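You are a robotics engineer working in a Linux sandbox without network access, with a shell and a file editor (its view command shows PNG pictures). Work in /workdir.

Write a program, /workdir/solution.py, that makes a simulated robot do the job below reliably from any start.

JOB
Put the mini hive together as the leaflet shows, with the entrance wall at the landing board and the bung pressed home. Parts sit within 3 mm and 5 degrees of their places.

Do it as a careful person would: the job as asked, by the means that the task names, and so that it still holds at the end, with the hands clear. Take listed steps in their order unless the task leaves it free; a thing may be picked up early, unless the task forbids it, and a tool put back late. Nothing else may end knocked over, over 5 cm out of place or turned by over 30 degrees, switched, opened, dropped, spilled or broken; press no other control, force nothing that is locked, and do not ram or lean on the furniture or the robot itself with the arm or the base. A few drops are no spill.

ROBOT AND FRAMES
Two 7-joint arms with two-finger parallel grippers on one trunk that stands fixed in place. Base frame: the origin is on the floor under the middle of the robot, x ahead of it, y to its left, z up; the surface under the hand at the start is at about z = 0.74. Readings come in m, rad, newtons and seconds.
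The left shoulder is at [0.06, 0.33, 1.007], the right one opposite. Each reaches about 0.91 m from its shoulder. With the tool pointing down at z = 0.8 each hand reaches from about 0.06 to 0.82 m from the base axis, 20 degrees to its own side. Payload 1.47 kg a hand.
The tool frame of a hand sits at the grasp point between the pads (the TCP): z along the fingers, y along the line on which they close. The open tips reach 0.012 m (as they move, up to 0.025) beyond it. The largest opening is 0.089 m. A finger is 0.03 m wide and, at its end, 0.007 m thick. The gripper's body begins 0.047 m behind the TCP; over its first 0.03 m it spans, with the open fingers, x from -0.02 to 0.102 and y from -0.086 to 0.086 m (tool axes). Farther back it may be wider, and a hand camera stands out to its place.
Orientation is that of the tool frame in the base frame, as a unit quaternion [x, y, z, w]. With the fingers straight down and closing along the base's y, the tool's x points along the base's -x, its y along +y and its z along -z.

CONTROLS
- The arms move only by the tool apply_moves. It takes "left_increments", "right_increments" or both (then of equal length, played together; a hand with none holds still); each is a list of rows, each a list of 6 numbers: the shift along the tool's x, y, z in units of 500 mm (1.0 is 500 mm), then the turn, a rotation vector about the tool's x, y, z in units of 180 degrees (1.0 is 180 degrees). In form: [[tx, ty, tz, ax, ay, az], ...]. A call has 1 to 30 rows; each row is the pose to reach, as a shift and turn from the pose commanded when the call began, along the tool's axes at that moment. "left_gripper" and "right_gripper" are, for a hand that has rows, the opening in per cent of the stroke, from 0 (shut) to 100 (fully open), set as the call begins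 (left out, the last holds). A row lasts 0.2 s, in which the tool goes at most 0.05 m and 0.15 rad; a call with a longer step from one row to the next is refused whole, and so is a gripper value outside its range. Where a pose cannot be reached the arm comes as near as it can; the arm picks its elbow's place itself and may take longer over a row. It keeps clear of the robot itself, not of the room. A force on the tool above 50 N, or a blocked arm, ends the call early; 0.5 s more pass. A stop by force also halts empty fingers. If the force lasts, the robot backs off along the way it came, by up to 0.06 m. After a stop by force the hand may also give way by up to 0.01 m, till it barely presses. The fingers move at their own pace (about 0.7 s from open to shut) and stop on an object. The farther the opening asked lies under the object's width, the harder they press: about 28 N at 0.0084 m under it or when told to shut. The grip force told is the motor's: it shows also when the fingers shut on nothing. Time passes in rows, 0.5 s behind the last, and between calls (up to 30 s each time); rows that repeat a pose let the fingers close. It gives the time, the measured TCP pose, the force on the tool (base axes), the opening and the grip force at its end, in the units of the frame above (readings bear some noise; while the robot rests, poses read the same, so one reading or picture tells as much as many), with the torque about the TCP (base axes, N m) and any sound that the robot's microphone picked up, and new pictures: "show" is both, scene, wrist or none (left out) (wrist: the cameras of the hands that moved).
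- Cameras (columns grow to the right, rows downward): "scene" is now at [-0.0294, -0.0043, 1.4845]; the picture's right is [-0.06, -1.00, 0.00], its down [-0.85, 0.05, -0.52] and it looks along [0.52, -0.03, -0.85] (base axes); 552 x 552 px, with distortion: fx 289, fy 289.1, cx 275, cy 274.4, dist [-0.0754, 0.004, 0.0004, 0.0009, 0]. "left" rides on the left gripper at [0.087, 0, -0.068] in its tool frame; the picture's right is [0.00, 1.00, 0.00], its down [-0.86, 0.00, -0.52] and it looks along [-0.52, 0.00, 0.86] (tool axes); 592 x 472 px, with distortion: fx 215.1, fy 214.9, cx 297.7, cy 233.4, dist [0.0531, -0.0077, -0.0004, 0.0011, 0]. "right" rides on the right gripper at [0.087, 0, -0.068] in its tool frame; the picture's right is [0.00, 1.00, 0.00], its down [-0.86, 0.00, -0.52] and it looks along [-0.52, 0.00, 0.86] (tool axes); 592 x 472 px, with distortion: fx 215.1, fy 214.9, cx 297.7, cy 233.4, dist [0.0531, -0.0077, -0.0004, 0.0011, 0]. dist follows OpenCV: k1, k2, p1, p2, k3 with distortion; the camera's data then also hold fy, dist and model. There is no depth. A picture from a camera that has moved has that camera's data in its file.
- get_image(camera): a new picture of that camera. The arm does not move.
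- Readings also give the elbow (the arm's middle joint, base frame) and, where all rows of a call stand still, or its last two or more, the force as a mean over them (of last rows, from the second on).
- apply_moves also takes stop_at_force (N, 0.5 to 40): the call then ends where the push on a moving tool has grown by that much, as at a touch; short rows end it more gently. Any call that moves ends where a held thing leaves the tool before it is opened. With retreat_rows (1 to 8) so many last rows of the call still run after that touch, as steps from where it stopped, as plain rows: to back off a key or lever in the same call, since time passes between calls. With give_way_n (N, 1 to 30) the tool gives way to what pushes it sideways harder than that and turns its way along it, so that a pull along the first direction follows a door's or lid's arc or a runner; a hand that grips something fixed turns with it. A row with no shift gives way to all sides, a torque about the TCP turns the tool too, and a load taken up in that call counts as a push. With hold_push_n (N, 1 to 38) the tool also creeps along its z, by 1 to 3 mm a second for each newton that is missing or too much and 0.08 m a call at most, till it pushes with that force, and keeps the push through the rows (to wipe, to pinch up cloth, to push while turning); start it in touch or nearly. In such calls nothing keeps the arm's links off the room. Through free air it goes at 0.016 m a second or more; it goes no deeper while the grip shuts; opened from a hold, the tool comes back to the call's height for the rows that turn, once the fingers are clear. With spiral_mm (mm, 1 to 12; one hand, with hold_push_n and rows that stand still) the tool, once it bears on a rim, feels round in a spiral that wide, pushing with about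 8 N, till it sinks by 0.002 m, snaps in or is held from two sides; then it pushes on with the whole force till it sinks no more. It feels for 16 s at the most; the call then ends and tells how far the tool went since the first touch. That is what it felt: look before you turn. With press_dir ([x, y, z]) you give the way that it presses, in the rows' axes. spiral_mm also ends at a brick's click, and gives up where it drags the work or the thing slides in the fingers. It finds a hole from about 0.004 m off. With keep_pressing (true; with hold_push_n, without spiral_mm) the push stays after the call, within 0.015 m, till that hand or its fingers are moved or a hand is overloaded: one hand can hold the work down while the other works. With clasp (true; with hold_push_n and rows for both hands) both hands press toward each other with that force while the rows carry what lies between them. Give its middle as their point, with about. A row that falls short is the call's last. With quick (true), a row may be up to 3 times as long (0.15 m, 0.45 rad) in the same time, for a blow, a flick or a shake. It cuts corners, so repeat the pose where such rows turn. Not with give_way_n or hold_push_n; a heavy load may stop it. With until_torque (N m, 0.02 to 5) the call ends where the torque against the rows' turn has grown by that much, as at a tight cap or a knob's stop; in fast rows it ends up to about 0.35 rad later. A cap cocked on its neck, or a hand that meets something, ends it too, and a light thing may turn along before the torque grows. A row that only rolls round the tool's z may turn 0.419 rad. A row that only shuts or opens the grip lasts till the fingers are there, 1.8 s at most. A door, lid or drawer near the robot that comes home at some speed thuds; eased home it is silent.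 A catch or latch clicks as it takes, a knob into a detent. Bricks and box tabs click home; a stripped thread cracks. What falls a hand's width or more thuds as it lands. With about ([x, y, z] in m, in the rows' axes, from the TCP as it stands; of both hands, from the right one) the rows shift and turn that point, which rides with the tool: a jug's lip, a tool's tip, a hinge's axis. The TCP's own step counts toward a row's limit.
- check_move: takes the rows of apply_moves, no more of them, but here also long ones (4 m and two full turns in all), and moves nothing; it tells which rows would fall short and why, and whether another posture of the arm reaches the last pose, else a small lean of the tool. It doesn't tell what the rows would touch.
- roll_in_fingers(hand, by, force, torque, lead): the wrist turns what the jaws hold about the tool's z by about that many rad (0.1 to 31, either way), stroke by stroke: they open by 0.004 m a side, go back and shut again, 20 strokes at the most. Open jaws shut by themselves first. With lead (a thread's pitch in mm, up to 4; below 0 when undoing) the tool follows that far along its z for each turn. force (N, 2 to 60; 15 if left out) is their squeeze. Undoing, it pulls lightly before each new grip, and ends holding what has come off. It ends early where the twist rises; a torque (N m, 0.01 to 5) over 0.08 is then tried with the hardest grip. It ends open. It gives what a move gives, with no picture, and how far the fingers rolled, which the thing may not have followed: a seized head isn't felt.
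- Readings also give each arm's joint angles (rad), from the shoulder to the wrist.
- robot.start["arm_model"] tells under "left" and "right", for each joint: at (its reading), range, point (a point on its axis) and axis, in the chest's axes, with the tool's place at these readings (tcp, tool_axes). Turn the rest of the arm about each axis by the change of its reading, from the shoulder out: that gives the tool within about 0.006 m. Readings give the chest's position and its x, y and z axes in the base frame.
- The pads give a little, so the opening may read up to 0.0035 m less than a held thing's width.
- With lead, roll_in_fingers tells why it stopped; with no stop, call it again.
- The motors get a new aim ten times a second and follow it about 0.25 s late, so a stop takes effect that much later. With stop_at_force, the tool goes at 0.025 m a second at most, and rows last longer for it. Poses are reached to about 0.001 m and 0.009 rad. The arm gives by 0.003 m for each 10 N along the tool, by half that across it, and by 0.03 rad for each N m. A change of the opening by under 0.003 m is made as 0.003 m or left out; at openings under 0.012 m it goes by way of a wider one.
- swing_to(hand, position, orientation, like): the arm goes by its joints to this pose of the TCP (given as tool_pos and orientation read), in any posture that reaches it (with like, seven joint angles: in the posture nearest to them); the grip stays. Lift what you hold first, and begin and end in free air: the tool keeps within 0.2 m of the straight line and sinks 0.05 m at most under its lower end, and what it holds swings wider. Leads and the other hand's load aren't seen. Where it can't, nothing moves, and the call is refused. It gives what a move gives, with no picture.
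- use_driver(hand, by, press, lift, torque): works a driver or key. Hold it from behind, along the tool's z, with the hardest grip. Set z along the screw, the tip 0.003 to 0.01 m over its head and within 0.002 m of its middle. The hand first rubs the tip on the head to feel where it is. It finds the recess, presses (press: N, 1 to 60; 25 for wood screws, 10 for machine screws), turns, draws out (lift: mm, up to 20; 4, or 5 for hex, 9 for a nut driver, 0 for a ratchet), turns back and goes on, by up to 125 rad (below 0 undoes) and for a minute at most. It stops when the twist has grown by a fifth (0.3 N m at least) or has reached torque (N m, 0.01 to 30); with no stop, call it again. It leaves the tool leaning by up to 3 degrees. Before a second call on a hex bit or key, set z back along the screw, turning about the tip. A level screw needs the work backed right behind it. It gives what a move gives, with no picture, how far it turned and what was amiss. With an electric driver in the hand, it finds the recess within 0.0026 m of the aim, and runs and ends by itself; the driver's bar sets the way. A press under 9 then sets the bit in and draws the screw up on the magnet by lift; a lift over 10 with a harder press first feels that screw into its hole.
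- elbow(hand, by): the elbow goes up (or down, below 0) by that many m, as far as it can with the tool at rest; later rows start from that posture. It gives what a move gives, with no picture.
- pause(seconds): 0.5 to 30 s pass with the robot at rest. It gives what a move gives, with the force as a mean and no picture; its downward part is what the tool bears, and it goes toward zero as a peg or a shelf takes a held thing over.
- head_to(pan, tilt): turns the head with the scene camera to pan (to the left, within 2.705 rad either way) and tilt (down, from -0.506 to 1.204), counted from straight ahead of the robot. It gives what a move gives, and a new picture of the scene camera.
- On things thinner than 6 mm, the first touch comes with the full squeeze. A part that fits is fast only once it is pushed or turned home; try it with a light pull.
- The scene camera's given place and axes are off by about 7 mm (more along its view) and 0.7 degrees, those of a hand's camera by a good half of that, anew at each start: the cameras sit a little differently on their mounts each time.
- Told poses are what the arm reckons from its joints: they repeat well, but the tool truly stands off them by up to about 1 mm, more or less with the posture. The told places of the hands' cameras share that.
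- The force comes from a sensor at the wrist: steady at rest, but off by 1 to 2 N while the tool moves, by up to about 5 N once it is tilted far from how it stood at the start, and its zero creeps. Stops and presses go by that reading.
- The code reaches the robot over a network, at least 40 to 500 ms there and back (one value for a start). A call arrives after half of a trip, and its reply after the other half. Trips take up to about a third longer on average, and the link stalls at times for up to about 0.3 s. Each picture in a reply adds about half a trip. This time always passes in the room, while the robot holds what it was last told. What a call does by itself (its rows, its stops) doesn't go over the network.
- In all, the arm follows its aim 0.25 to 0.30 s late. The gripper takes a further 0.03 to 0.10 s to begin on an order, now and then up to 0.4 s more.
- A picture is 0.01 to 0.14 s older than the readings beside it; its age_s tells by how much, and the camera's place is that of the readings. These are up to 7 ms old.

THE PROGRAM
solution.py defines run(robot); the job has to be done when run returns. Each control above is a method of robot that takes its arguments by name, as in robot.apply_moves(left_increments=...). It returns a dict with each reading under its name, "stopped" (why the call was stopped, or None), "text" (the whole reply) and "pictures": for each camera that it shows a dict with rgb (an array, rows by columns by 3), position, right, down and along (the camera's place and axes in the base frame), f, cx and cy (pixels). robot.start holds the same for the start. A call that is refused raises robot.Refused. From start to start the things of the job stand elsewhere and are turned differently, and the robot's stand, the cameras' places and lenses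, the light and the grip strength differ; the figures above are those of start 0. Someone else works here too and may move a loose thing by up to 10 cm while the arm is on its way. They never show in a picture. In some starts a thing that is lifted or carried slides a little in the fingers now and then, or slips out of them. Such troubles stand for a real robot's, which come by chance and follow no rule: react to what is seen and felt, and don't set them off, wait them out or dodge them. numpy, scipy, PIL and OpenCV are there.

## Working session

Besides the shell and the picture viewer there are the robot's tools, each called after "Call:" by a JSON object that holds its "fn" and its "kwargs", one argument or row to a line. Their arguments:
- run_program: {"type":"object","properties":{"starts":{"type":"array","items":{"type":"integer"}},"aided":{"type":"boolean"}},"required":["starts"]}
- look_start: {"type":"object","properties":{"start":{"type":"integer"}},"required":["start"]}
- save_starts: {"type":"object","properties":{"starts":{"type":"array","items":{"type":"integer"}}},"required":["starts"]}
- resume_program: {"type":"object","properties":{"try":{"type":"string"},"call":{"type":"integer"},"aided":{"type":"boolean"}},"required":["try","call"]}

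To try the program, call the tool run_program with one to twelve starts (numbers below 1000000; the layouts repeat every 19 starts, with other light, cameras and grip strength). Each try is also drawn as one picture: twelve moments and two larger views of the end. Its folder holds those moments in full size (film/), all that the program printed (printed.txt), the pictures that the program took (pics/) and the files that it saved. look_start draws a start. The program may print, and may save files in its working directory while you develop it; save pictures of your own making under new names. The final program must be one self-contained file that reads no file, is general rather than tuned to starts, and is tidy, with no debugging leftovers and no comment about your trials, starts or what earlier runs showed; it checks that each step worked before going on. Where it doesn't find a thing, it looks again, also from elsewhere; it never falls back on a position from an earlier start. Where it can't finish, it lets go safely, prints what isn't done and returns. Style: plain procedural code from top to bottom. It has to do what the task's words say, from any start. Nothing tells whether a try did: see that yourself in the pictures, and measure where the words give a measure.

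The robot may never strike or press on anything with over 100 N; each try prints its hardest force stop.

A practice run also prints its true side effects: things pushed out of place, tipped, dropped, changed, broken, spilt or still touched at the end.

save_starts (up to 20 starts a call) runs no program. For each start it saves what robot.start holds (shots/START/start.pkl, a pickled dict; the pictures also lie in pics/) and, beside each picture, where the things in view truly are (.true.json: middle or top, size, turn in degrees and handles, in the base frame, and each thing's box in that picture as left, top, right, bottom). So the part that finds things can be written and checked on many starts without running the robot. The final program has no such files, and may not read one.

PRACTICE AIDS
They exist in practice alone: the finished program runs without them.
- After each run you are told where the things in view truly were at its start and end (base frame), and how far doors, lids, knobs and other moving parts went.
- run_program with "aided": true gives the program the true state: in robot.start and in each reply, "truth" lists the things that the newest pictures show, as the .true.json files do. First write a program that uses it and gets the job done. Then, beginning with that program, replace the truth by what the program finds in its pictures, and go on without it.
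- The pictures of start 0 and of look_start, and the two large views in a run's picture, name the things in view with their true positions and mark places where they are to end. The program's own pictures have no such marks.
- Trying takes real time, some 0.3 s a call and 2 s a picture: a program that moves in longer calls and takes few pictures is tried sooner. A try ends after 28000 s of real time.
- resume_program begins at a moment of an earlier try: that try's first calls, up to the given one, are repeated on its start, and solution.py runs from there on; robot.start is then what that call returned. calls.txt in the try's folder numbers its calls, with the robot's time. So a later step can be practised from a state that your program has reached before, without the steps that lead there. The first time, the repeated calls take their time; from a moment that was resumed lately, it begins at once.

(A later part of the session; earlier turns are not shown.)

```bash
cd /workdir; ls; ls dev runs; wc -l src/*.py; cat src/a_geometry.py src/b_kit.py
```

```text
dev
pics
runs
shots
solution.py
src
start0
dev:
T.py
ba.py
base.py
brief.py
build.sh
cal0L.npy
cal0R.npy
cal2R.npy
cam.py
dims.py
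dims2.py
dims3.py
dims4.py
ex1.py
ex2.py
ex3.py
ex4.py
ex5.py
fp.py
g1.py
g2.py
g3.py
homes.py
kin.py
ov.py
p2.py
pads.py
pb.py
pb2.py
pb3.py
plantest.py
rect.py
resume.py
sheet.py
spy.py
sub.py
t_kit.py
t_survey.py
tb.py
tb2.py
tb3.py
tb4.py
w1.py

runs:
002_start1
003_start0
004_start0
005_start0
005_start2
006_start0
007_start2
008_start2
009_start2
010_start0
010_start14
011_start2
012_start14
012_start2
013_start14
013_start2
013_start5
013_start8
014_start0
014_start10
014_start14
014_start2
014_start5
014_start8
015_start1
015_start11
015_start12
015_start13
015_start16
015_start18
015_start19
015_start3
015_start4
015_start6
015_start7
015_start9
  156 src/a_geometry.py
  114 src/b_kit.py
  167 src/c_vision.py
   69 src/d_search.py
  252 src/e_plan.py
  144 src/f_motion.py
  126 src/g_look.py
  240 src/h_build.py
   20 src/z_run.py
 1288 total
"""Put the mini hive together in the leaflet's order.

Every part is known as a set of convex solids. The program finds the parts by fitting the edges of
these models to its pictures, plans each grasp for reach and clearance, lines the held part up with
the hive by sight, sets it in by feel and looks again before it goes on.

Shapes are written in mm, everything else is in m, rad and N. Poses are 4 x 4 matrices.
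"""
import contextlib
import itertools

import cv2
import numpy as np
from scipy.linalg import block_diag
from scipy.spatial import ConvexHull
from scipy.spatial.transform import Rotation

MM = 0.001
DEG = np.pi / 180
X, Y, Z = np.eye(3)


# ---------------------------------------------------------------- poses

def shift(x=0.0, y=0.0, z=0.0):
    pose = np.eye(4)
    pose[:3, 3] = x, y, z
    return pose


def turn(rotvec):
    pose = np.eye(4)
    pose[:3, :3] = Rotation.from_rotvec(rotvec).as_matrix()
    return pose


def twist_pose(twist):
    return shift(*twist[:3]) @ turn(twist[3:])


def twist_between(a, b):
    """The shift and turn from pose a to pose b, in a's axes."""
    step = np.linalg.inv(a) @ b
    return np.r_[step[:3, 3], Rotation.from_matrix(step[:3, :3]).as_rotvec()]


def pose_errors(starts, ends):
    """The shifts and turns from many poses to as many others, along and about the base's axes."""
    turns = Rotation.from_matrix(ends[:, :3, :3] @ starts[:, :3, :3].transpose(0, 2, 1)).as_rotvec()
    return np.c_[ends[:, :3, 3] - starts[:, :3, 3], turns]


def error_between(a, b):
    return pose_errors(a[None], b[None])[0]


def apart(a, b, mm, degrees):
    errors = error_between(a, b)
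    return np.linalg.norm(errors[:3]) > mm * MM or np.linalg.norm(errors[3:]) > degrees * DEG


def nudged(pose, errors):
    """The pose shifted along the base's axes, and turned about them on the spot."""
    out = turn(errors[3:]) @ pose
    out[:3, 3] = pose[:3, 3] + errors[:3]
    return out


def placed(pose, points):
    return points @ pose[:3, :3].T + pose[:3, 3]


def raised(pose, height):
    return shift(z=height) @ pose


def upright(pose, height=None):
    """The pose without its tilt, at its own height or the given one."""
    return shift(*pose[:2, 3], pose[2, 3] if height is None else height) @ turn(Z * np.arctan2(pose[1, 0], pose[0, 0]))


def unit(v):
    return v / np.maximum(np.linalg.norm(v, axis=-1, keepdims=True), 1e-12)


def doubt(mm, degrees, pivot=np.eye(4)):
    """How far a pose may be off along and about the axes of a pivot on it, as an inverse covariance."""
    back = pivot[:3, :3].T
    lever = np.block([[back, back @ np.cross(np.eye(3), pivot[:3, 3]).T], [np.zeros((3, 3)), back]])
    sizes = np.r_[np.broadcast_to(mm, 3) * MM, np.broadcast_to(degrees, 3) * DEG]
    return lever.T @ np.diag(1 / sizes ** 2) @ lever


# ---------------------------------------------------------------- solids and shapes

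def solid(corners, plain=False):
    """A convex solid. A plain one hides and blocks things, but its edges are not looked for."""
    corners = np.array(corners, float) * MM
    planes = np.unique(ConvexHull(corners).equations.round(7) + 0.0, axis=0)
    return {"corners": corners, "planes": planes, "plain": plain}


def box(xs, ys, zs, plain=False):
    return solid(list(itertools.product(xs, ys, zs)), plain)


def both(half):
    return -half, half


def drum(rings):
    """A body of revolution from (radius, height) pairs."""
    angles = np.arange(24) * 15 * DEG
    return solid([(r * np.cos(a), r * np.sin(a), z) for r, z in rings for a in angles])


def gap_to(solids, points):
    """Roughly the distance of each point from the solids; below 0 inside."""
    return np.min([(points @ s["planes"][:, :3].T + s["planes"][:, 3]).max(-1) for s in solids], axis=0)


def edges_of(body, spacing):
    """Rows of point, direction and the two face normals along a solid's edges."""
    planes, corners = body["planes"], body["corners"]
    on_plane = abs(corners @ planes[:, :3].T + planes[:, 3]) < 1e-6
    rows = []
    for i, j in itertools.combinations(range(len(planes)), 2):
        ends = corners[on_plane[:, i] & on_plane[:, j]]
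        if len(ends) == 2:
            count = int(np.ceil(np.linalg.norm(ends[1] - ends[0]) / spacing))
            for part in (np.arange(count) + 0.5) / count:
                rows.append([ends[0] + part * (ends[1] - ends[0]), unit(ends[1] - ends[0]), planes[i, :3], planes[j, :3]])
    return np.array(rows)


def shape(solids, marks=()):
    """Solids with the edges that a picture can show: outer ones, and the rims of marks and holes."""
    edges = [edges_of(s, 2.5 * MM) for s in solids if not s["plain"]]
    edges = np.concatenate(edges) if edges else np.zeros((0, 4, 3))
    point, first, second = edges[:, 0], edges[:, 2], edges[:, 3]
    into_first = unit(first * (first * second).sum(1, keepdims=True) - second)
    into_second = unit(second * (first * second).sum(1, keepdims=True) - first)
    keep = np.ones(len(edges), bool)
    if len(edges):
        for probe in (first + into_first, second + into_second):
            keep &= gap_to(solids, point + 0.15 * MM * probe) > 0
    rows = [edges[keep]]
    for outline, normal in marks:
        outline = np.array(outline, float) * MM
        for a, b in zip(outline, np.roll(outline, -1, axis=0)):
            count = int(np.ceil(np.linalg.norm(b - a) / (2.5 * MM)))
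            rows.append([[a + (k + 0.5) / count * (b - a), unit(b - a), normal, normal] for k in range(count)])
    corners = np.concatenate([s["corners"] for s in solids])
    return {"solids": solids, "edges": np.concatenate(rows), "low": corners.min(0), "high": corners.max(0)}


# ---------------------------------------------------------------- the kit
# Each part stands on z = 0 of its own frame, turned as it sits in the hive: x points from the
# landing board to the back wall.

def floor_shape():
    solids = [box(both(73.8), both(103.8), (0, 22)), box((-112, -73.8), both(54.7), (12, 22))]
    for sx, sy in itertools.product((-1, 1), repeat=2):
        for xs, ys in (((67.6, 73.8), (80.2, 103.8)), ((50.2, 67.6), (97.6, 103.8)),
                       ((56.4, 67.6), (86.4, 97.6)), ((50.2, 56.4), (80.2, 86.4))):
            solids.append(box(sx * np.array(xs), sy * np.array(ys), (22, 127)))
    for sy in (-1, 1):
        for xs, ys in (((-84.6, -81.6), (28.6, 39.6)), ((-76.6, -73.6), (28.6, 39.6)), ((-81.6, -76.6), (35.8, 39.6))):
            solids.append(box(xs, sy * np.array(ys), (22, 40)))
    return shape(solids)


def long_wall_shape(inward):
    solids = [box(both(5), both(85.6), (0, 105)), box((5 * inward, 13 * inward), both(78.5), (79, 90))]
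    for low, high in ((8.8, 23.2), (40.8, 55.2), (72.8, 78.5)):
        for sy in (-1, 1):
            base = itertools.product((5 * inward, 13 * inward), (sy * low, sy * high), (90, 94))
            top = itertools.product((7.5 * inward, 10.5 * inward), (sy * (low + 2.5), sy * (high - 2.5)), (98,))
            solids.append(solid([*base, *top], plain=True))
    badge = [(-5, 24 * np.cos(a), 62 + 24 * np.sin(a)) for a in np.arange(6) * 60 * DEG]
    return shape(solids, [(badge, -X)] if inward > 0 else [])


def gate_shape():
    teeth = [box(both(2), (low * sy, high * sy), (0, 8)) for low, high in ((4, 8), (16, 20), (27, 35)) for sy in (-1, 1)]
    return shape([box(both(2), both(35), (8, 40))] + teeth)


def frame_shape():
    solids = [box(both(55.8), both(8), (82, 94)), box(both(38), both(2), (6, 82), plain=True),
              box(both(38), both(8), (0, 6), plain=True)]
    return shape(solids + [box((38 * sx, 44 * sx), both(10), (0, 82)) for sx in (-1, 1)])


def feeder_shape():
    slots = [([(8 * sx, -4, 94), (36 * sx, -4, 94), (36 * sx, 4, 94), (8 * sx, 4, 94)], Z) for sx in (-1, 1)]
    return shape([box(both(55.8), both(8), (82, 94)), box(both(44), both(11), (0, 82))], slots)


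def crown_shape():
    battens = [box(both(66.3), (42.4 * sy, 56 * sy), (8, 22)) for sy in (-1, 1)]
    hole = [(13.4 * np.cos(a), 13.4 * np.sin(a), 8) for a in np.arange(24) * 15 * DEG]
    return shape([box(both(72.4), both(102.4), (0, 8))] + battens, [(hole, Z)])


def roof_shape():
    slopes = [(x, y, z) for x, z in ((-85, 38), (-85, 40), (0, 68), (85, 40), (85, 38)) for y in both(118)]
    return shape([box(both(80.5), both(112.5), (0, 38)), solid(slopes), box(both(8), both(118), (64, 82))])


SHAPES = {
    "board": shape([box(both(180), both(440), (-10, 0)), box((-130, -120), (2, 78), (0, 11), plain=True)]),
    "hive floor": floor_shape(),
    "entrance wall": long_wall_shape(1),
    "plain long wall": long_wall_shape(-1),
    "short wall": shape([box(both(55.6), both(5), (0, 105))]),
    "entrance gate": gate_shape(),
    "wax frame": frame_shape(),
    "frame feeder": feeder_shape(),
    "crown board": crown_shape(),
    "cork bung": shape([drum(((18, 6.7), (18, 17.5), (16.5, 19))), drum(((11.7, 0), (13, 6.7)))]),
    "hive roof": roof_shape(),
}

# name: kind, its holder on the work board (None for loose things), its place on the hive floor
PARTS = {
    "entrance wall": ("entrance wall", (50, 235), (-62, 0, 22)),
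    "plain long wall": ("plain long wall", (130, 235), (62, 0, 22)),
    "first short wall": ("short wall", (90, 361), (0, -92, 22)),
    "second short wall": ("short wall", (90, 413), (0, 92, 22)),
    "entrance gate": ("entrance gate", (-125, 40), (-79.1, 0, 22)),
    "first wax frame": ("wax frame", (-95, 405), (0, 64, 30)),
    "second wax frame": ("wax frame", (-95, 349), (0, 32, 30)),
    "third wax frame": ("wax frame", (-95, 293), (0, 0, 30)),
    "fourth wax frame": ("wax frame", (-95, 237), (0, -32, 30)),
    "frame feeder": ("frame feeder", (-95, 181), (0, -64, 30)),
    "crown board": ("crown board", None, (0, 0, 127)),
    "cork bung": ("cork bung", None, (0, 0, 128.5)),
    "hive roof": ("hive roof", None, (0, 0, 115.5)),
}
JIG = shift(0.07, 0, 0)
TABLE_HEIGHT = 0.74


# ---------------------------------------------------------------- the gripper, in the tool frame

FULL_OPENING = 0.0888
CAMERA_SPOT, CAMERA_SLANT = np.array([0.087, 0, -0.068]), 31


def tip_reach(opening):
    """How far the fingertips stand beyond the TCP; they swing on links of 55 mm."""
    return np.sqrt(0.055 ** 2 - (opening / 2 - 0.0089) ** 2) - 0.030


def gripper_solids(opening):
    half, tip = opening / 2 / MM, tip_reach(opening) / MM
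    shell = [(x, y, z) for xs, z in (((-23, 25), -46), ((-30, 37), -56), ((-38, 40), -160)) for x in xs for y in both(53)]
    solids = [solid(shell), box((-59, -30), both(19), (-123, -82))]
    for s in (-1, 1):
        link = [(x, s * (half + y), tip - z) for x in both(16) for y, z in ((0, 40), (19, 42), (19, 75), (0, 75))]
        elbow = [(x, s * (half + y), tip - z) for x in both(8) for y, z in ((15, 42), (53, 66), (45, 85), (10, 70))]
        solids += [box(both(16), (s * half, s * (half + 7)), (tip - 40, tip)),
                   box(both(9), (s * half, s * (half + 13.5)), (tip - 45, tip - 10)), solid(link), solid(elbow)]
    return solids


CAMERA_BODY = [box((72, 112), both(16), (-100, -60)), box((35, 90), both(8), (-125, -85))]
```

```bash
cd /workdir; cat src/c_vision.py src/d_search.py
```

```text
# ---------------------------------------------------------------- seeing

def new_view(picture, camera, blockers=()):
    """A picture without distortion, with its camera's told pose and the solids that ride before it."""
    height, width = picture["rgb"].shape[:2]
    lens = np.array([[picture["f"], 0, picture["cx"]], [0, picture.get("fy", picture["f"]), picture["cy"]], [0, 0, 1]])
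    bend = np.array(picture.get("dist", np.zeros(5)), float)
    cols, rows = cv2.initUndistortRectifyMap(lens, bend, None, lens, (width, height), cv2.CV_32FC1)
    image = cv2.remap(picture["rgb"].astype(np.float32), cols, rows, cv2.INTER_CUBIC, borderMode=cv2.BORDER_REPLICATE)
    told = shift(*picture["position"])
    told[:3, :3] = Rotation.from_matrix(np.array([picture["right"], picture["down"], picture["along"]]).T).as_matrix()
    return {"image": image.clip(0, 255), "inside": (cols > 2) & (cols < width - 3) & (rows > 2) & (rows < height - 3),
            "lens": lens, "told": told, "camera": camera, "own": np.eye(4), "blockers": list(blockers)}


def eye_of(world, view):
    return view["told"] @ world["mount"][view["camera"]] @ view["own"]


def project(view, eye, points):
    ahead = (points - eye[:3, 3]) @ eye[:3, :3]
    depth = np.where(ahead[..., 2:] > 0.01, ahead[..., 2:], 1e-6)
    return ahead[..., :2] / depth * view["lens"].diagonal()[:2] + view["lens"][:2, 2]


def in_picture(view, pixels):
    height, width = view["inside"].shape
    cols = np.rint(pixels[..., 0].clip(0, width - 1)).astype(int)
    rows = np.rint(pixels[..., 1].clip(0, height - 1)).astype(int)
    return view["inside"][rows, cols] & (cols > 0) & (cols < width - 1) & (rows > 0) & (rows < height - 1)


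def hidden(origin, points, bodies):
    """Which points lie behind one of the bodies, each given as (solids, pose)."""
    out = np.zeros(len(points), bool)
    for solids, pose in bodies:
        back = np.linalg.inv(pose)
        start, ends = placed(back, origin), placed(back, points)
        for body in solids:
            before = body["planes"][:, :3] @ start + body["planes"][:, 3]
            change = body["planes"][:, :3] @ (ends - start).T
            change[abs(change) < 1e-12] = 1e-12
            crossing = -before[:, None] / change
            enter = np.where(change < 0, crossing, 0).max(0)
            leave = np.where(change > 0, crossing, 1).min(0)
            out |= enter < leave
    return out


def bodies_of(world, leave_out=()):
    return [(t["shape"]["solids"], t["pose"]) for name, t in world["things"].items() if name not in leave_out]


def seen_edges(world, view, name, anywhere=False):
    """The points of a thing's edges that this view shows, in its own frame, and the edges' directions.

    With anywhere, the picture's border and the fingers before the camera do not count.
    """
    thing, eye = world["things"][name], eye_of(world, view)
    pose, edges = thing["pose"], thing["shape"]["edges"]
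    sight = unit(placed(np.linalg.inv(pose), eye[:3, 3]) - edges[:, 0])
    first, second = (edges[:, 2] * sight).sum(1), (edges[:, 3] * sight).sum(1)
    bend = (edges[:, 2] * edges[:, 3]).sum(1)
    shows = (np.maximum(first, second) > 0) & ((bend < 0.9) | (bend > 0.9999) | (first * second < 0))
    edges = edges[shows & (anywhere | in_picture(view, project(view, eye, placed(pose, edges[:, 0]))))]
    outward = unit(edges[:, 2] + edges[:, 3])
    points = placed(pose, edges[:, 0] + 0.4 * MM * outward)
    edges = edges[~hidden(eye[:3, 3], points, bodies_of(world) + ([] if anywhere else view["blockers"]))]
    return edges[:, 0], edges[:, 1]


def edge_pixels(view, eye, pose, points, directions):
    """Where edge points fall in the picture, and the edges' normals there."""
    pixels = project(view, eye, placed(pose, points))
    along = project(view, eye, placed(pose, points + MM * directions)) - pixels
    length = np.linalg.norm(along, axis=-1)
    along = unit(along)
    return pixels, np.stack([-along[..., 1], along[..., 0]], -1), length


def find_steps(view, pixels, normals, reach):
    """Steps of colour across each edge point: the offsets in pixels and strengths of the four best."""
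    offsets = np.arange(-reach - 1.5, reach + 1.6, 0.5)
    along = np.stack([normals[:, 1], -normals[:, 0]], -1)
    profile = 0
    for k in (-2, -1, 0, 1, 2):
        at = (pixels[:, None] + k * along[:, None] + offsets[None, :, None] * normals[:, None]).astype(np.float32)
        profile = profile + cv2.remap(view["image"], at[..., 0], at[..., 1], cv2.INTER_CUBIC) / 5
    slope = np.linalg.norm(profile[:, 4:] + profile[:, 3:-1] - profile[:, 1:-3] - profile[:, :-4], axis=2) / 3
    left, mid, right = slope[:, :-2], slope[:, 1:-1], slope[:, 2:]
    strength = np.where((mid > left) & (mid >= right), mid, 0)
    where = offsets[3:-3] + 0.25 * (left - right) / np.minimum(left - 2 * mid + right, -1e-6)
    best = np.argsort(-strength, axis=1)[:, :4]
    return np.take_along_axis(where, best, 1), np.take_along_axis(strength, best, 1)


def measure(world, view, name, reach):
    """Match a thing's edges with steps of colour within reach pixels."""
    points, directions = seen_edges(world, view, name)
    pixels, normals, length = edge_pixels(view, eye_of(world, view), world["things"][name]["pose"], points, directions)
    keep = length > 0.25
    if keep.sum() < 5:
        return None
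    offsets, strength = find_steps(view, pixels[keep], normals[keep], reach)
    trust = np.clip((strength - 1.5) / 6, 0, 1) * np.sqrt(strength / np.maximum(strength.max(1, keepdims=True), 1e-6))
    return {"view": view, "name": name, "points": points[keep], "normals": normals[keep], "trust": trust,
            "marks": (pixels[keep] * normals[keep]).sum(1, keepdims=True) + offsets,
            "share": np.minimum(length[keep] * 2.5 / 5, 1)}


def misfit(world, match, width):
    """Per edge point: the distance in pixels to the likeliest step, its weight, and its slope in space."""
    view, eye = match["view"], eye_of(world, match["view"])
    points = placed(world["things"][match["name"]]["pose"], match["points"])
    now = (project(view, eye, points) * match["normals"]).sum(1)
    slope = np.stack([((project(view, eye, points + 1e-5 * axis) * match["normals"]).sum(1) - now) / 1e-5 for axis in (X, Y, Z)], 1)
    off = match["marks"] - now[:, None]
    weight = match["trust"] / (1 + (off / width) ** 2) ** 2
    best = weight.argmax(1)[:, None]
    return np.take_along_axis(off, best, 1)[:, 0], np.take_along_axis(weight, best, 1)[:, 0], points, slope


def twist_slope(pose, points, slope):
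    return np.c_[slope @ pose[:3, :3], np.cross(points - pose[:3, 3], slope) @ pose[:3, :3]]


def fit(world, views, doubts, reaches=(5, 3), mounts=(), drifts=()):
    """Move the things named in doubts, each within its doubt, till their edges lie on the pictures'.

    The seats of the cameras named in mounts are found too, and the own error of each (view, doubt) in drifts.
    Returns, per thing, the share of its visible edges that the pictures bear out, and their amount.
    """
    unknowns = [(world["things"][name], "pose", firm) for name, firm in doubts.items()]
    slot = {name: k for k, name in enumerate(doubts)}
    for camera in mounts:
        slot[camera] = len(unknowns)
        unknowns.append((world["mount"], camera, doubt(5, 0.6)))
    for view, firm in drifts:
        slot[id(view)] = len(unknowns)
        unknowns.append((view, "own", firm))
    first = [holder[key].copy() if key == "pose" else np.eye(4) for holder, key, _ in unknowns]
    firmness = block_diag(*[firm for _, _, firm in unknowns])
    for reach in reaches:
        matches = [m for m in (measure(world, v, name, reach) for v in views for name in doubts) if m]
        for width in np.geomspace(reach * 0.7, max(reach * 0.25, 0.7), 5):
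            normal = firmness.copy()
            pull = -firmness @ np.concatenate([twist_between(a, holder[key]) for a, (holder, key, _) in zip(first, unknowns)])
            for match in matches:
                off, weight, points, slope = misfit(world, match, width)
                rows, slots = [twist_slope(world["things"][match["name"]]["pose"], points, slope)], [slot[match["name"]]]
                for key in (match["view"]["camera"], id(match["view"])):
                    if key in slot:
                        rows.append(-twist_slope(eye_of(world, match["view"]), points, slope))
                        slots.append(slot[key])
                rows, index = np.hstack(rows), np.concatenate([6 * k + np.arange(6) for k in slots])
                weighted = rows * (weight * match["share"] / width ** 2)[:, None]
                normal[np.ix_(index, index)] += weighted.T @ rows
                pull[index] += weighted.T @ off
            for (holder, key, _), step in zip(unknowns, np.linalg.solve(normal, pull).reshape(-1, 6)):
                holder[key] = holder[key] @ twist_pose(step)
    found, total = dict.fromkeys(doubts, 0.0), dict.fromkeys(doubts, 0.0)
    for match in matches:
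        found[match["name"]] += misfit(world, match, 1.5)[1] @ match["share"]
        total[match["name"]] += match["share"].sum()
    return {name: (found[name] / max(total[name], 1.0), total[name]) for name in doubts}


# ---------------------------------------------------------------- searching

def edge_maps(view, tolerance):
    """For eight directions: how much more clearly than usual an edge runs within tolerance pixels."""
    image = cv2.GaussianBlur(np.sqrt(view["image"] + 4), (0, 0), 0.9)
    right, down = (cv2.Sobel(image, cv2.CV_32F, dx, 1 - dx, scale=1 / 8) for dx in (1, 0))
    steps = [np.linalg.norm(right * np.cos(a) + down * np.sin(a), axis=2) for a in np.arange(8) * np.pi / 8]
    disc = cv2.getStructuringElement(cv2.MORPH_ELLIPSE, (2 * tolerance + 1,) * 2)
    maps = []
    for k in range(8):
        clear = (steps[k] - 2 * steps[k - 4]).clip(0).astype(np.float32)
        near = cv2.GaussianBlur(cv2.dilate(clear / (clear + 0.15), disc), (0, 0), 0.6 * tolerance)
        maps.append((near - cv2.blur(near, (41, 41))) * view["inside"])
    return np.array(maps)


def grid(reach, step):
    """Shifts that fill a box of this reach along x, y and z."""
    return step * np.array(list(itertools.product(*(range(-round(r / step), round(r / step) + 1) for r in reach))))


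def likely_poses(world, views, name, poses, shifts, tolerance, count):
    """Among all these poses under all these shifts, the few that the pictures' edges bear out best."""
    trial = {"mount": world["mount"], "things": {name: dict(world["things"][name])}}
    scores = np.zeros((len(poses), len(shifts)))
    for view in views:
        maps, eye = edge_maps(view, tolerance), eye_of(world, view)
        for k, pose in enumerate(poses):
            trial["things"][name]["pose"] = pose
            points, directions = seen_edges(trial, view, name, anywhere=True)
            thinned = np.linspace(0, len(points) - 1, min(len(points), 120)).astype(int)
            points, directions = points[thinned], directions[thinned]
            _, normals, length = edge_pixels(view, eye, pose, points, directions)
            turned = np.rint(np.arctan2(normals[:, 1], normals[:, 0]) * 8 / np.pi).astype(int) % 8
            to_pixels = eye[:3, :3] @ view["lens"].T
            at = ((placed(pose, points) - eye[:3, 3]) @ to_pixels).T.astype(np.float32)[:, None]
            cols, rows, depth = at + (shifts @ to_pixels).T.astype(np.float32)[..., None]
            depth = depth.clip(1e-4)
            cols = (cols / depth + 0.5).clip(0, maps.shape[2] - 1).astype(np.int32)
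            rows = (rows / depth + 0.5).clip(0, maps.shape[1] - 1).astype(np.int32)
            scores[k] += maps[turned, rows, cols] @ length.clip(0, 2) / max(length.clip(0, 2).sum(), 1e-6)
    best = []
    for flat in np.argsort(-scores, axis=None)[:400]:
        k, m = np.unravel_index(flat, scores.shape)
        pose = shift(*shifts[m]) @ poses[k]
        if all((abs(twist_between(other, pose)) > np.repeat((0.012, 0.25), 3)).any() for other in best):
            best.append(pose)
        if len(best) == count:
            break
    return best


def search(world, views, name, poses, shifts, firm, tolerance=2, count=4):
    """Put a thing at the pose that fits the pictures best; returns how well it fits, as fit does."""
    thing, results = world["things"][name], []
    for pose in likely_poses(world, views, name, poses, shifts, tolerance, count):
        thing["pose"] = pose
        results.append((fit(world, views, {name: firm}, (2 * tolerance + 1, 3))[name], thing["pose"]))
    rating, thing["pose"] = max(results, key=lambda r: r[0][0] * r[0][1] / (r[0][1] + 15))
    return rating


def packed_kit():
    """The work board with the hive floor and the parts in their holders, as one shape."""
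    members = [(SHAPES["board"], np.eye(4)), (SHAPES["hive floor"], JIG)]
    members += [(SHAPES[kind], shift(*np.array(holder) * MM)) for kind, holder, _ in PARTS.values() if holder]
    solids = [solid(placed(pose, s["corners"]) / MM) for member, pose in members for s in member["solids"]]
    edges = np.concatenate([member["edges"] + np.outer((1, 0, 0, 0), pose[:3, 3]) for member, pose in members])
    return {"solids": solids, "edges": edges}
```

```bash
cd /workdir; cat src/e_plan.py src/f_motion.py
```

```text
# ---------------------------------------------------------------- planning

HANDS = ("left", "right")
SIDE = {"left": 1, "right": -1}
OTHER = {"left": "right", "right": "left"}

# Space that the arms keep out of, in the work board's frame: the table, and what is beside and behind it.
ROOM = [box((-220, 600), both(520), (-80, -10)), box((-10, 600), (-560, -490), (-10, 1200)),
        box((540, 600), both(560), (-10, 1200)),
        solid([(x, y, z) for x, z in ((210, -10), (210, 120), (310, 280), (600, 280), (600, -10)) for y in both(520)])]
# The same in the base frame: the robot's neck and the other arm's foot.
OWN_BODY = {hand: [box((-200, 20), both(50), (0, 1560)), box((-20, 140), (-250 * s, -410 * s), (700, 1100))]
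            for hand, s in SIDE.items()}
KIT_SPACE = [box((-160, 180), (-410, 430), (0, 130))]
TRAVEL_HEIGHT = 0.22


def arm_chain(job, hand, angles):
    """For many postures at once: the tool's pose, and a point and the axis of every joint."""
    model = job["arms"][hand]
    frame = np.tile(job["chest"], (len(angles), 1, 1))
    points, axes = [], []
    for k, (point, axis) in enumerate(zip(np.array(model["point"]), unit(np.array(model["axis"])))):
        points.append(frame[:, :3, :3] @ point + frame[:, :3, 3])
        axes.append(frame[:, :3, :3] @ axis)
        step = np.tile(np.eye(4), (len(angles), 1, 1))
        step[:, :3, :3] = Rotation.from_rotvec(np.outer(angles[:, k] - model["at"][k], axis)).as_matrix()
        step[:, :3, 3] = point - step[:, :3, :3] @ point
        frame = frame @ step
    tool = shift(*model["tcp"])
    tool[:3, :3] = Rotation.from_matrix(np.array(model["tool_axes"]).T).as_matrix()
    return frame @ tool, np.stack(points, 1), np.stack(axes, 1)


def follow(job, hand, angles, goals, rounds):
    """Bring postures to the goals by the least joint motion, as the arm itself does."""
    for _ in range(rounds):
        tools, points, axes = arm_chain(job, hand, angles)
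        slopes = np.concatenate([np.cross(axes, tools[:, None, :3, 3] - points), axes], 2)
        square = slopes.transpose(0, 2, 1) @ slopes + 2e-5 * np.eye(6)
        step = (slopes @ np.linalg.solve(square, pose_errors(tools, goals)[..., None]))[..., 0]
        angles = angles + step / np.maximum(1, abs(step).max(1, keepdims=True) / 0.3)
    return angles


def postures_for(job, hand, goals):
    """Elbow-up postures for each goal, with the elbow swung to several sides. Also gives each one's goal."""
    swings = (-0.6, -0.2, 0.2, 0.6)
    index = np.repeat(np.arange(len(goals)), len(swings))
    model, swing = job["arms"][hand], np.tile(swings, len(goals))
    toward = goals[index, :3, 3] - 0.25 * goals[index, :3, 2] - placed(job["chest"], np.array(model["point"][0]))
    sense = np.sign(model["axis"][0][2])
    angles = np.zeros((len(index), 7)) + (0, 0.3, 0, 1.7, 0, 1.2, 0)
    angles[:, 0], angles[:, 2] = sense * np.arctan2(toward[:, 1], toward[:, 0]) + 1.5 * swing, -1.5 * swing
    tools, _, axes = arm_chain(job, hand, angles)
    wanted = goals[index, :3, 0]
    angles[:, 6] = np.arctan2((np.cross(tools[:, :3, 0], wanted) * axes[:, 6]).sum(1), (tools[:, :3, 0] * wanted).sum(1))
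    angles = follow(job, hand, angles, goals[index], 20)
    angles[:, ::2] = (angles[:, ::2] + np.pi) % (2 * np.pi) - np.pi
    return angles, index


def on_board(job, points):
    return placed(np.linalg.inv(job["world"]["things"]["board"]["pose"]), points)


def room_gap(job, hand, points):
    """How far each point is from the room, the trunk and the other arm."""
    tool, joints, _ = (v[0] for v in arm_chain(job, OTHER[hand], np.array([job["reading"][OTHER[hand] + "_joint angles"]])))
    bones = [joints[0], joints[3], joints[5], placed(tool, -0.1 * Z), placed(tool, CAMERA_SPOT), placed(tool, -0.03 * Z)]
    arm = np.concatenate([np.linspace(a, b, 6) for a, b in zip(bones, bones[1:])])
    to_arm = np.linalg.norm(points[..., None, :] - arm, axis=-1).min(-1) - 0.07
    return np.min([gap_to(ROOM, on_board(job, points)), gap_to(OWN_BODY[hand], points), to_arm], axis=0)


def strain(job, hand, angles, goals=None):
    """How awkward each posture is: near a joint's end, stretched, twisted, with a low elbow or close to the room.

    With goals, the tool has to be there; without, it has to be well above the kit.
    """
    tools, points, axes = arm_chain(job, hand, angles)
    ranges = np.array(job["arms"][hand]["range"])
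    play = np.minimum(angles - ranges[:, 0], ranges[:, 1] - angles).min(1)
    elbow, wrist = points[:, 3], points[:, 5]
    bend = wrist + axes[:, 4] * ((elbow - wrist) * axes[:, 4]).sum(1, keepdims=True)
    links = np.stack([elbow, wrist] + [bend + k * (wrist - bend) for k in (0.1, 0.3, 0.5, 0.75)], 1)
    gap = np.minimum(room_gap(job, hand, links), gap_to(KIT_SPACE, on_board(job, links))).min(1) - 0.06
    body = np.stack([tools[:, :3] @ (x, 0, z, 1) for x, z in ((0.09, -0.08), (0, -0.1), (0, -0.17), (0, 0))], 1)
    cost = ((0.5 - play).clip(0) / 0.25) ** 2 + ((1.15 - angles[:, 3]).clip(0) / 0.2) ** 2
    cost += ((0.08 - gap).clip(0) / 0.04) ** 2 + ((points[:, 0, 2] + 0.15 - elbow[:, 2]).clip(0) / 0.1) ** 2
    cost += ((abs(angles[:, [0, 2]]).max(1) - 1.9).clip(0) / 0.25) ** 2
    barred = (play < 0.12) | (angles[:, 3] < 0.55) | (gap < 0.015) | (room_gap(job, hand, body[:, :3]).min(1) < 0.04)
    if goals is None:
        barred |= np.minimum(room_gap(job, hand, body), gap_to(KIT_SPACE, on_board(job, body))).min(1) < 0.05
    else:
        barred |= abs(pose_errors(tools, goals)).max(1) > 0.002
    return np.where(barred, np.inf, cost)


def between(a, b, part):
    """The poses that lie this part of the way from poses a to poses b."""
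    errors, out = pose_errors(a, b) * part, a.copy()
    out[:, :3, 3] += errors[:, :3]
    out[:, :3, :3] = Rotation.from_rotvec(errors[:, 3:]).as_matrix() @ a[:, :3, :3]
    return out


def rehearse(job, hand, angles, cost, starts, ends):
    """Follow straight legs in thought; gives the postures at their ends and the worst strain so far."""
    angles, cost, live = angles.copy(), cost.copy(), np.isfinite(cost)
    if live.any():
        count = int((abs(pose_errors(starts[live], ends[live])) / np.repeat((0.05, 0.2), 3)).max()) + 1
        for k in range(1, count + 1):
            goals = between(starts[live], ends[live], k / count)
            angles[live] = follow(job, hand, angles[live], goals, 4)
            cost[live] = np.maximum(cost[live], strain(job, hand, angles[live], goals))
    return angles, cost


def best_route(job, hand, routes, extra):
    """Of routes of tool poses with extra costs: the best one's cost, its index and its first posture.

    The posture is None where the tool can glide straight to the route's beginning.
    """
    now, count = np.array(job["reading"][hand + "_joint angles"]), len(routes)
    here = np.tile(job["aim"][hand], (count, 1, 1))
    glided, glide_cost = rehearse(job, hand, np.tile(now, (count, 1)), np.zeros(count), here, routes[:, 0])
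    swung, index = postures_for(job, hand, routes[:, 0])
    swing_cost = strain(job, hand, swung, routes[index, 0])
    for part in np.arange(0.1, 1, 0.1):
        swing_cost[np.isinf(strain(job, hand, now + part * (swung - now)))] = np.inf
    first, cost, index = np.r_[glided, swung], np.r_[glide_cost, swing_cost], np.r_[np.arange(count), index]
    angles = first
    for leg in range(1, routes.shape[1]):
        angles, cost = rehearse(job, hand, angles, cost, routes[index, leg - 1], routes[index, leg])
    cost += np.asarray(extra)[index] + 0.15 * np.linalg.norm(first - now, axis=1) + 1.5 * (np.arange(len(first)) >= count)
    best = cost.argmin()
    return cost[best], index[best], first[best] if best >= count else None


def hand_points(opening):
    solids = gripper_solids(opening) + CAMERA_BODY
    return np.concatenate([edges_of(s, 9 * MM)[:, 0] for s in solids] + [s["corners"] for s in solids])


def hand_gaps(tools, opening, bodies):
    """How far the gripper stays from the bodies at each of these tool poses, up to 20 mm."""
    points = np.einsum("nij,pj->npi", tools[:, :3, :3], hand_points(opening)) + tools[:, None, :3, 3]
    gaps = np.full(points.shape[:2], 0.02)
    for solids, pose in bodies:
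        local = placed(np.linalg.inv(pose), points)
        corners = np.concatenate([s["corners"] for s in solids])
        near = ((local > corners.min(0) - 0.02) & (local < corners.max(0) + 0.02)).all(-1)
        gaps[near] = np.minimum(gaps[near], gap_to(solids, local[near]))
    return gaps.min(1)


def pinch(tip, across, lean, width):
    """The tool's pose with its fingertips at tip (mm), closing along across, leaning about that line."""
    fingers = Rotation.from_rotvec(across * lean).apply(-Z)
    tool = shift(*(np.array(tip) * MM - tip_reach(width) * fingers))
    tool[:3, :3] = np.array([np.cross(across, fingers), across, fingers]).T
    return tool


# kind: middles of the upper edges to take it by, the line on which the fingers close, the width
# there, how deep the fingers may go and how far from the middle they may take it (mm)
HOLDS = {
    "entrance wall": ([(4, 0, 105)], X, 18, (36, 29), (0, 25, 50)),
    "plain long wall": ([(-4, 0, 105)], X, 18, (36, 29), (0, 25, 50)),
    "short wall": ([(0, 0, 105)], Y, 10, (34, 25), (0, 15, 28)),
    "wax frame": ([(0, 0, 94)], Y, 16, (22, 15), (0, 12, 22)),
    "frame feeder": ([(0, 0, 94)], Y, 16, (11,), (0, 12, 22)),
    "crown board": ([(0, -49.2, 22), (0, 49.2, 22)], Y, 14, (12.5,), (0,)),
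    "hive roof": ([(0, 0, 82)], X, 16, (15,), (0,)),
}


def grips_for(kind, pose):
    """Ways to take a part that lies at this pose: (cost, tool pose in the part's frame, width)."""
    grips = []
    if kind == "entrance gate":
        for lean in np.array((16, 22, 30, 38, 46)) * DEG:
            tip = np.array([7.5 - 16 * np.cos(lean), 0, 24 + 13 * np.tan(lean) - 16 * np.sin(lean)])
            grips.append(((lean / DEG - 26) ** 2 / 100, pinch(tip, Y, -lean, 0.07), 0.07))
    elif kind == "cork bung":
        level = unit(np.cross(Z, pose[2, :3]))
        lines = (level, -level) if pose[2, 2] < np.cos(10 * DEG) else [turn(Z * a * DEG)[:3, 0] for a in range(0, 360, 45)]
        for across, lean, deep in itertools.product(lines, np.arange(-56, 57, 14) * DEG, (11, 8.5)):
            uphill = -np.sign(lean) * turn(across * lean)[:3, :3] @ np.cross(across, Z)
            tip = (19 - deep + 5 * np.sin(abs(lean))) * Z + 10 * uphill
            grips.append((5 * lean ** 2 + 0.8 * (11 - deep), pinch(tip, across, lean, 0.036), 0.036))
    else:
        tops, across, width, depths, offsets = HOLDS[kind]
        leans = (0, 12, -12, 24, -24, 34, -34, 43, -43, 51, -51, 58, -58, 65, -65)
        for top, lean, sense, deep, offset in itertools.product(tops, leans, (-1, 1), depths, offsets):
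            back = np.sign(lean) * np.cross(across, Z)
            if lean or not offset:
                tip = np.array(top) + offset * back - (deep - 16 * np.sin(abs(lean) * DEG)) * Z
                cost = (lean / 20) ** 2 + (offset / 18) ** 2 + 0.1 * (depths[0] - deep)
                grips.append((cost, pinch(tip, sense * across, sense * lean * DEG, width * MM), width * MM))
    return grips


def seats_of(world, name):
    """Where a part belongs, and the poses in which it fits there just as well."""
    kind, _, place = PARTS[name]
    seat = world["things"]["hive floor"]["pose"] @ shift(*np.array(place) * MM)
    if kind == "cork bung":
        seat = world["things"]["crown board"]["pose"] @ shift(z=1.5 * MM)
        return [seat @ turn(Z * a * DEG) for a in range(0, 360, 45)]
    return [seat] if "wall" in kind and kind != "short wall" else [seat, seat @ turn(Z * np.pi)]


def carry_height(name):
    """The height over the board at which a part's foot clears all that is on its way."""
    return {"entrance gate": 0.06, "cork bung": 0.169, "hive roof": 0.169}.get(name, 0.147)


def at_least(world, pose, height):
    """The pose, raised if need be to this height over the board."""
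    return raised(pose, max(world["things"]["board"]["pose"][2, 3] + height - pose[2, 3], 0))


def plan_part(job, name, hand):
    """Choose the grip and the arm's posture for taking a part and setting it in. None if there is no way."""
    world = job["world"]
    lies, height = world["things"][name]["pose"], carry_height(name)
    grips = grips_for(PARTS[name][0], lies)
    tools, width = np.array([g[1] for g in grips]), grips[0][2]
    others = bodies_of(world, [name]) + [(ROOM, world["things"]["board"]["pose"])]
    own = [(world["things"][name]["shape"]["solids"], np.eye(4))]
    clear = np.minimum(hand_gaps(lies @ tools, min(width + 0.014, 0.086), others), hand_gaps(tools, width + 0.008, own) + 0.003)
    options = []
    for seat in seats_of(world, name):
        swivel = np.linalg.norm(twist_between(lies, seat)[3:])
        if swivel < 100 * DEG:
            gaps = np.minimum(clear, hand_gaps(seat @ tools, width, others))
            for (cost, tool, _), gap in zip(grips, gaps):
                if gap > 0.0005:
                    route = [at_least(world, lies @ tool, TRAVEL_HEIGHT), lies @ tool, at_least(world, lies, height) @ tool,
                             at_least(world, seat, height) @ tool, seat @ tool, at_least(world, seat @ tool, TRAVEL_HEIGHT)]
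                    options.append((cost + swivel ** 2 + ((0.008 - gap).clip(0) / 0.004) ** 2, tool, seat, route))
    if not options:
        return None
    cost, k, posture = best_route(job, hand, np.array([o[3] for o in options]), [o[0] for o in options])
    _, tool, seat, route = options[k]
    plan = {"cost": cost, "hand": hand, "posture": posture, "entry": route[0], "tool": tool, "width": width,
            "swivel": np.linalg.inv(seats_of(world, name)[0]) @ seat}
    return plan if np.isfinite(cost) else None


# ---------------------------------------------------------------- moving

class Mishap(Exception):
    """A step went wrong."""


def tool_of(job, hand):
    tool = shift(*job["reading"][hand + "_tool_pos"])
    tool[:3, :3] = Rotation.from_quat(job["reading"][hand + "_orientation"]).as_matrix()
    return tool


def opening_of(job, hand):
    return job["reading"][hand + "_gripper_width"]


def move(job, hand, poses, **options):
    """Take the tool through these poses, a row each. Returns why it stopped early, or None."""
    for k in range(0, len(poses), 30):
        rows = [(twist_between(job["aim"][hand], p) / np.repeat((0.5, np.pi), 3)).tolist() for p in poses[k:k + 30]]
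        job["reading"] = job["robot"].apply_moves(**{hand + "_increments": rows}, **options)
        job["snapped"] |= "snap" in job["reading"]["text"]
        # Rows count from the commanded pose, which is not told: it is the last row, unless the tool stands clearly off that.
        last = poses[k:k + 30][-1]
        errors = error_between(last, tool_of(job, hand))
        job["aim"][hand] = nudged(last, errors * (abs(errors) > np.repeat((0.8 * MM, 0.45 * DEG), 3)))
        if job["reading"]["stopped"]:
            return job["reading"]["stopped"]
    return None


def line(start, end, step, turn_step=0.12):
    """Poses along a straight line, after start and up to end."""
    errors = error_between(start, end)
    count = int(max(np.linalg.norm(errors[:3]) / step, np.linalg.norm(errors[3:]) / turn_step) - 1e-6) + 1
    return [between(start[None], end[None], k / count)[0] for k in range(1, count + 1)]


def glide(job, hand, goal, step=0.04, opening=None, via=None):
    """Go straight to a pose, or by way of another, with nothing in the way."""
    start = job["aim"][hand]
    poses = line(start, goal, step) if via is None else line(start, via, step) + line(via, goal, step)
    stopped = move(job, hand, poses, **({} if opening is None else fingers_to(hand, opening)))
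    if not stopped and apart(job["aim"][hand], goal, 1.6, 0.8):
        stopped = move(job, hand, line(job["aim"][hand], goal, step))
    if stopped or apart(job["aim"][hand], goal, 7, 3):
        raise Mishap(f"the {hand} hand did not get where it should: {stopped or 'out of reach'}")


def fingers_to(hand, opening):
    return {hand + "_gripper": float(np.clip(100 * opening / FULL_OPENING, 0, 100))}


def set_fingers(job, hand, opening):
    move(job, hand, [job["aim"][hand]], **fingers_to(hand, opening))


def lower(job, hand, height, step, force):
    """Go straight down to this height of the TCP, or till the hand feels that force. True at a touch."""
    aim = job["aim"][hand]
    return move(job, hand, line(aim, raised(aim, height - aim[2, 3]), step), stop_at_force=force) is not None


def settle(job, hand, goal, point, length, mm):
    """Bring a point that rides with the tool, and a line of this length through it, within mm of their goal.

    The arm makes no step under about 1 mm or half a degree, but each detour leaves a new small error.
    """
    aim = goal
    for _ in range(8):
        errors = error_between(tool_of(job, hand) @ shift(*point), goal @ shift(*point))
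        wrong = abs(errors) * (1, 1, 0, 0, 0, length / 2) > np.array((1, 1, 1, 1, 1, 0.75)) * mm * MM
        if not wrong.any():
            break
        aim = nudged(aim, 0.5 * errors * wrong)
        glide(job, hand, aim, via=nudged(aim, np.sign(errors) * wrong * np.repeat((2.4 * MM, 1.1 * DEG), 3)))


def rise(job, hand):
    above = at_least(job["world"], job["aim"][hand], TRAVEL_HEIGHT)
    if apart(job["aim"][hand], above, 3, 1):
        glide(job, hand, above)


def travel(job, hand, goal, posture):
    """Go through free air: straight, or by the joints where a posture is given. False if the arm refuses."""
    if posture is None:
        glide(job, hand, goal)
        return True
    orientation = Rotation.from_matrix(goal[:3, :3]).as_quat().tolist()
    try:
        job["reading"] = job["robot"].swing_to(hand=hand, position=goal[:3, 3].tolist(), orientation=orientation, like=posture.tolist())
    except job["robot"].Refused:
        return False
    job["aim"][hand] = tool_of(job, hand)
    if job["reading"]["stopped"]:
        raise Mishap(f"the {hand} arm was stopped: {job['reading']['stopped']}")
    return True


def travel_to_one_of(job, hand, goals, extra):
    """Go to the handiest of these poses, all well above the kit. False if none can be reached."""
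    extra = np.array(extra, float)
    for _ in range(4):
        cost, k, posture = best_route(job, hand, np.array(goals)[:, None], extra)
        if np.isfinite(cost) and travel(job, hand, goals[k], posture):
            return True
        extra[k] = np.inf
    return False


def park(job, hand):
    """Bring a hand out of the other's way and out of the head camera's view."""
    if job["post"][hand] != "parked":
        rise(job, hand)
        spot = shift(0.22, 0.47 * SIDE[hand], 1.08) @ turn(Y * np.pi)
        if not travel_to_one_of(job, hand, [spot @ turn(Z * k * 45 * DEG) for k in range(8)], np.zeros(8)):
            raise Mishap(f"the {hand} hand finds no way to its parking place")
        job["post"][hand] = "parked"


def watch(job, hand):
    """Post a hand where its camera sees the hive and the space over it from the side, or else park it."""
    if job["post"][hand] != "watching":
        rise(job, hand)
        hive, side, goals, extra = job["world"]["things"]["hive floor"]["pose"], SIDE[hand], [], []
        for bearing, distance, (lean, spin) in itertools.product((42, 52, 62), (0.35, 0.39), ((20, 50), (30, 45), (40, 55), (50, 30))):
            goals.append(hive @ turn(-Z * side * bearing * DEG) @ shift(x=-distance, z=0.3) @ turn(Y * (180 - lean) * DEG)
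                         @ turn(-Z * side * spin * DEG) @ shift(*-CAMERA_SPOT))
            extra.append(((bearing - 48) / 12) ** 2 + 30 * distance)
        if travel_to_one_of(job, hand, goals, extra):
            set_fingers(job, hand, 0)
            job["post"][hand] = "watching"
        else:
            park(job, hand)


def take_turn(job, hand, wait=park):
    """Give the space over the board to this hand."""
    wait(job, OTHER[hand])
    job["post"][hand] = "working"
    rise(job, hand)
```

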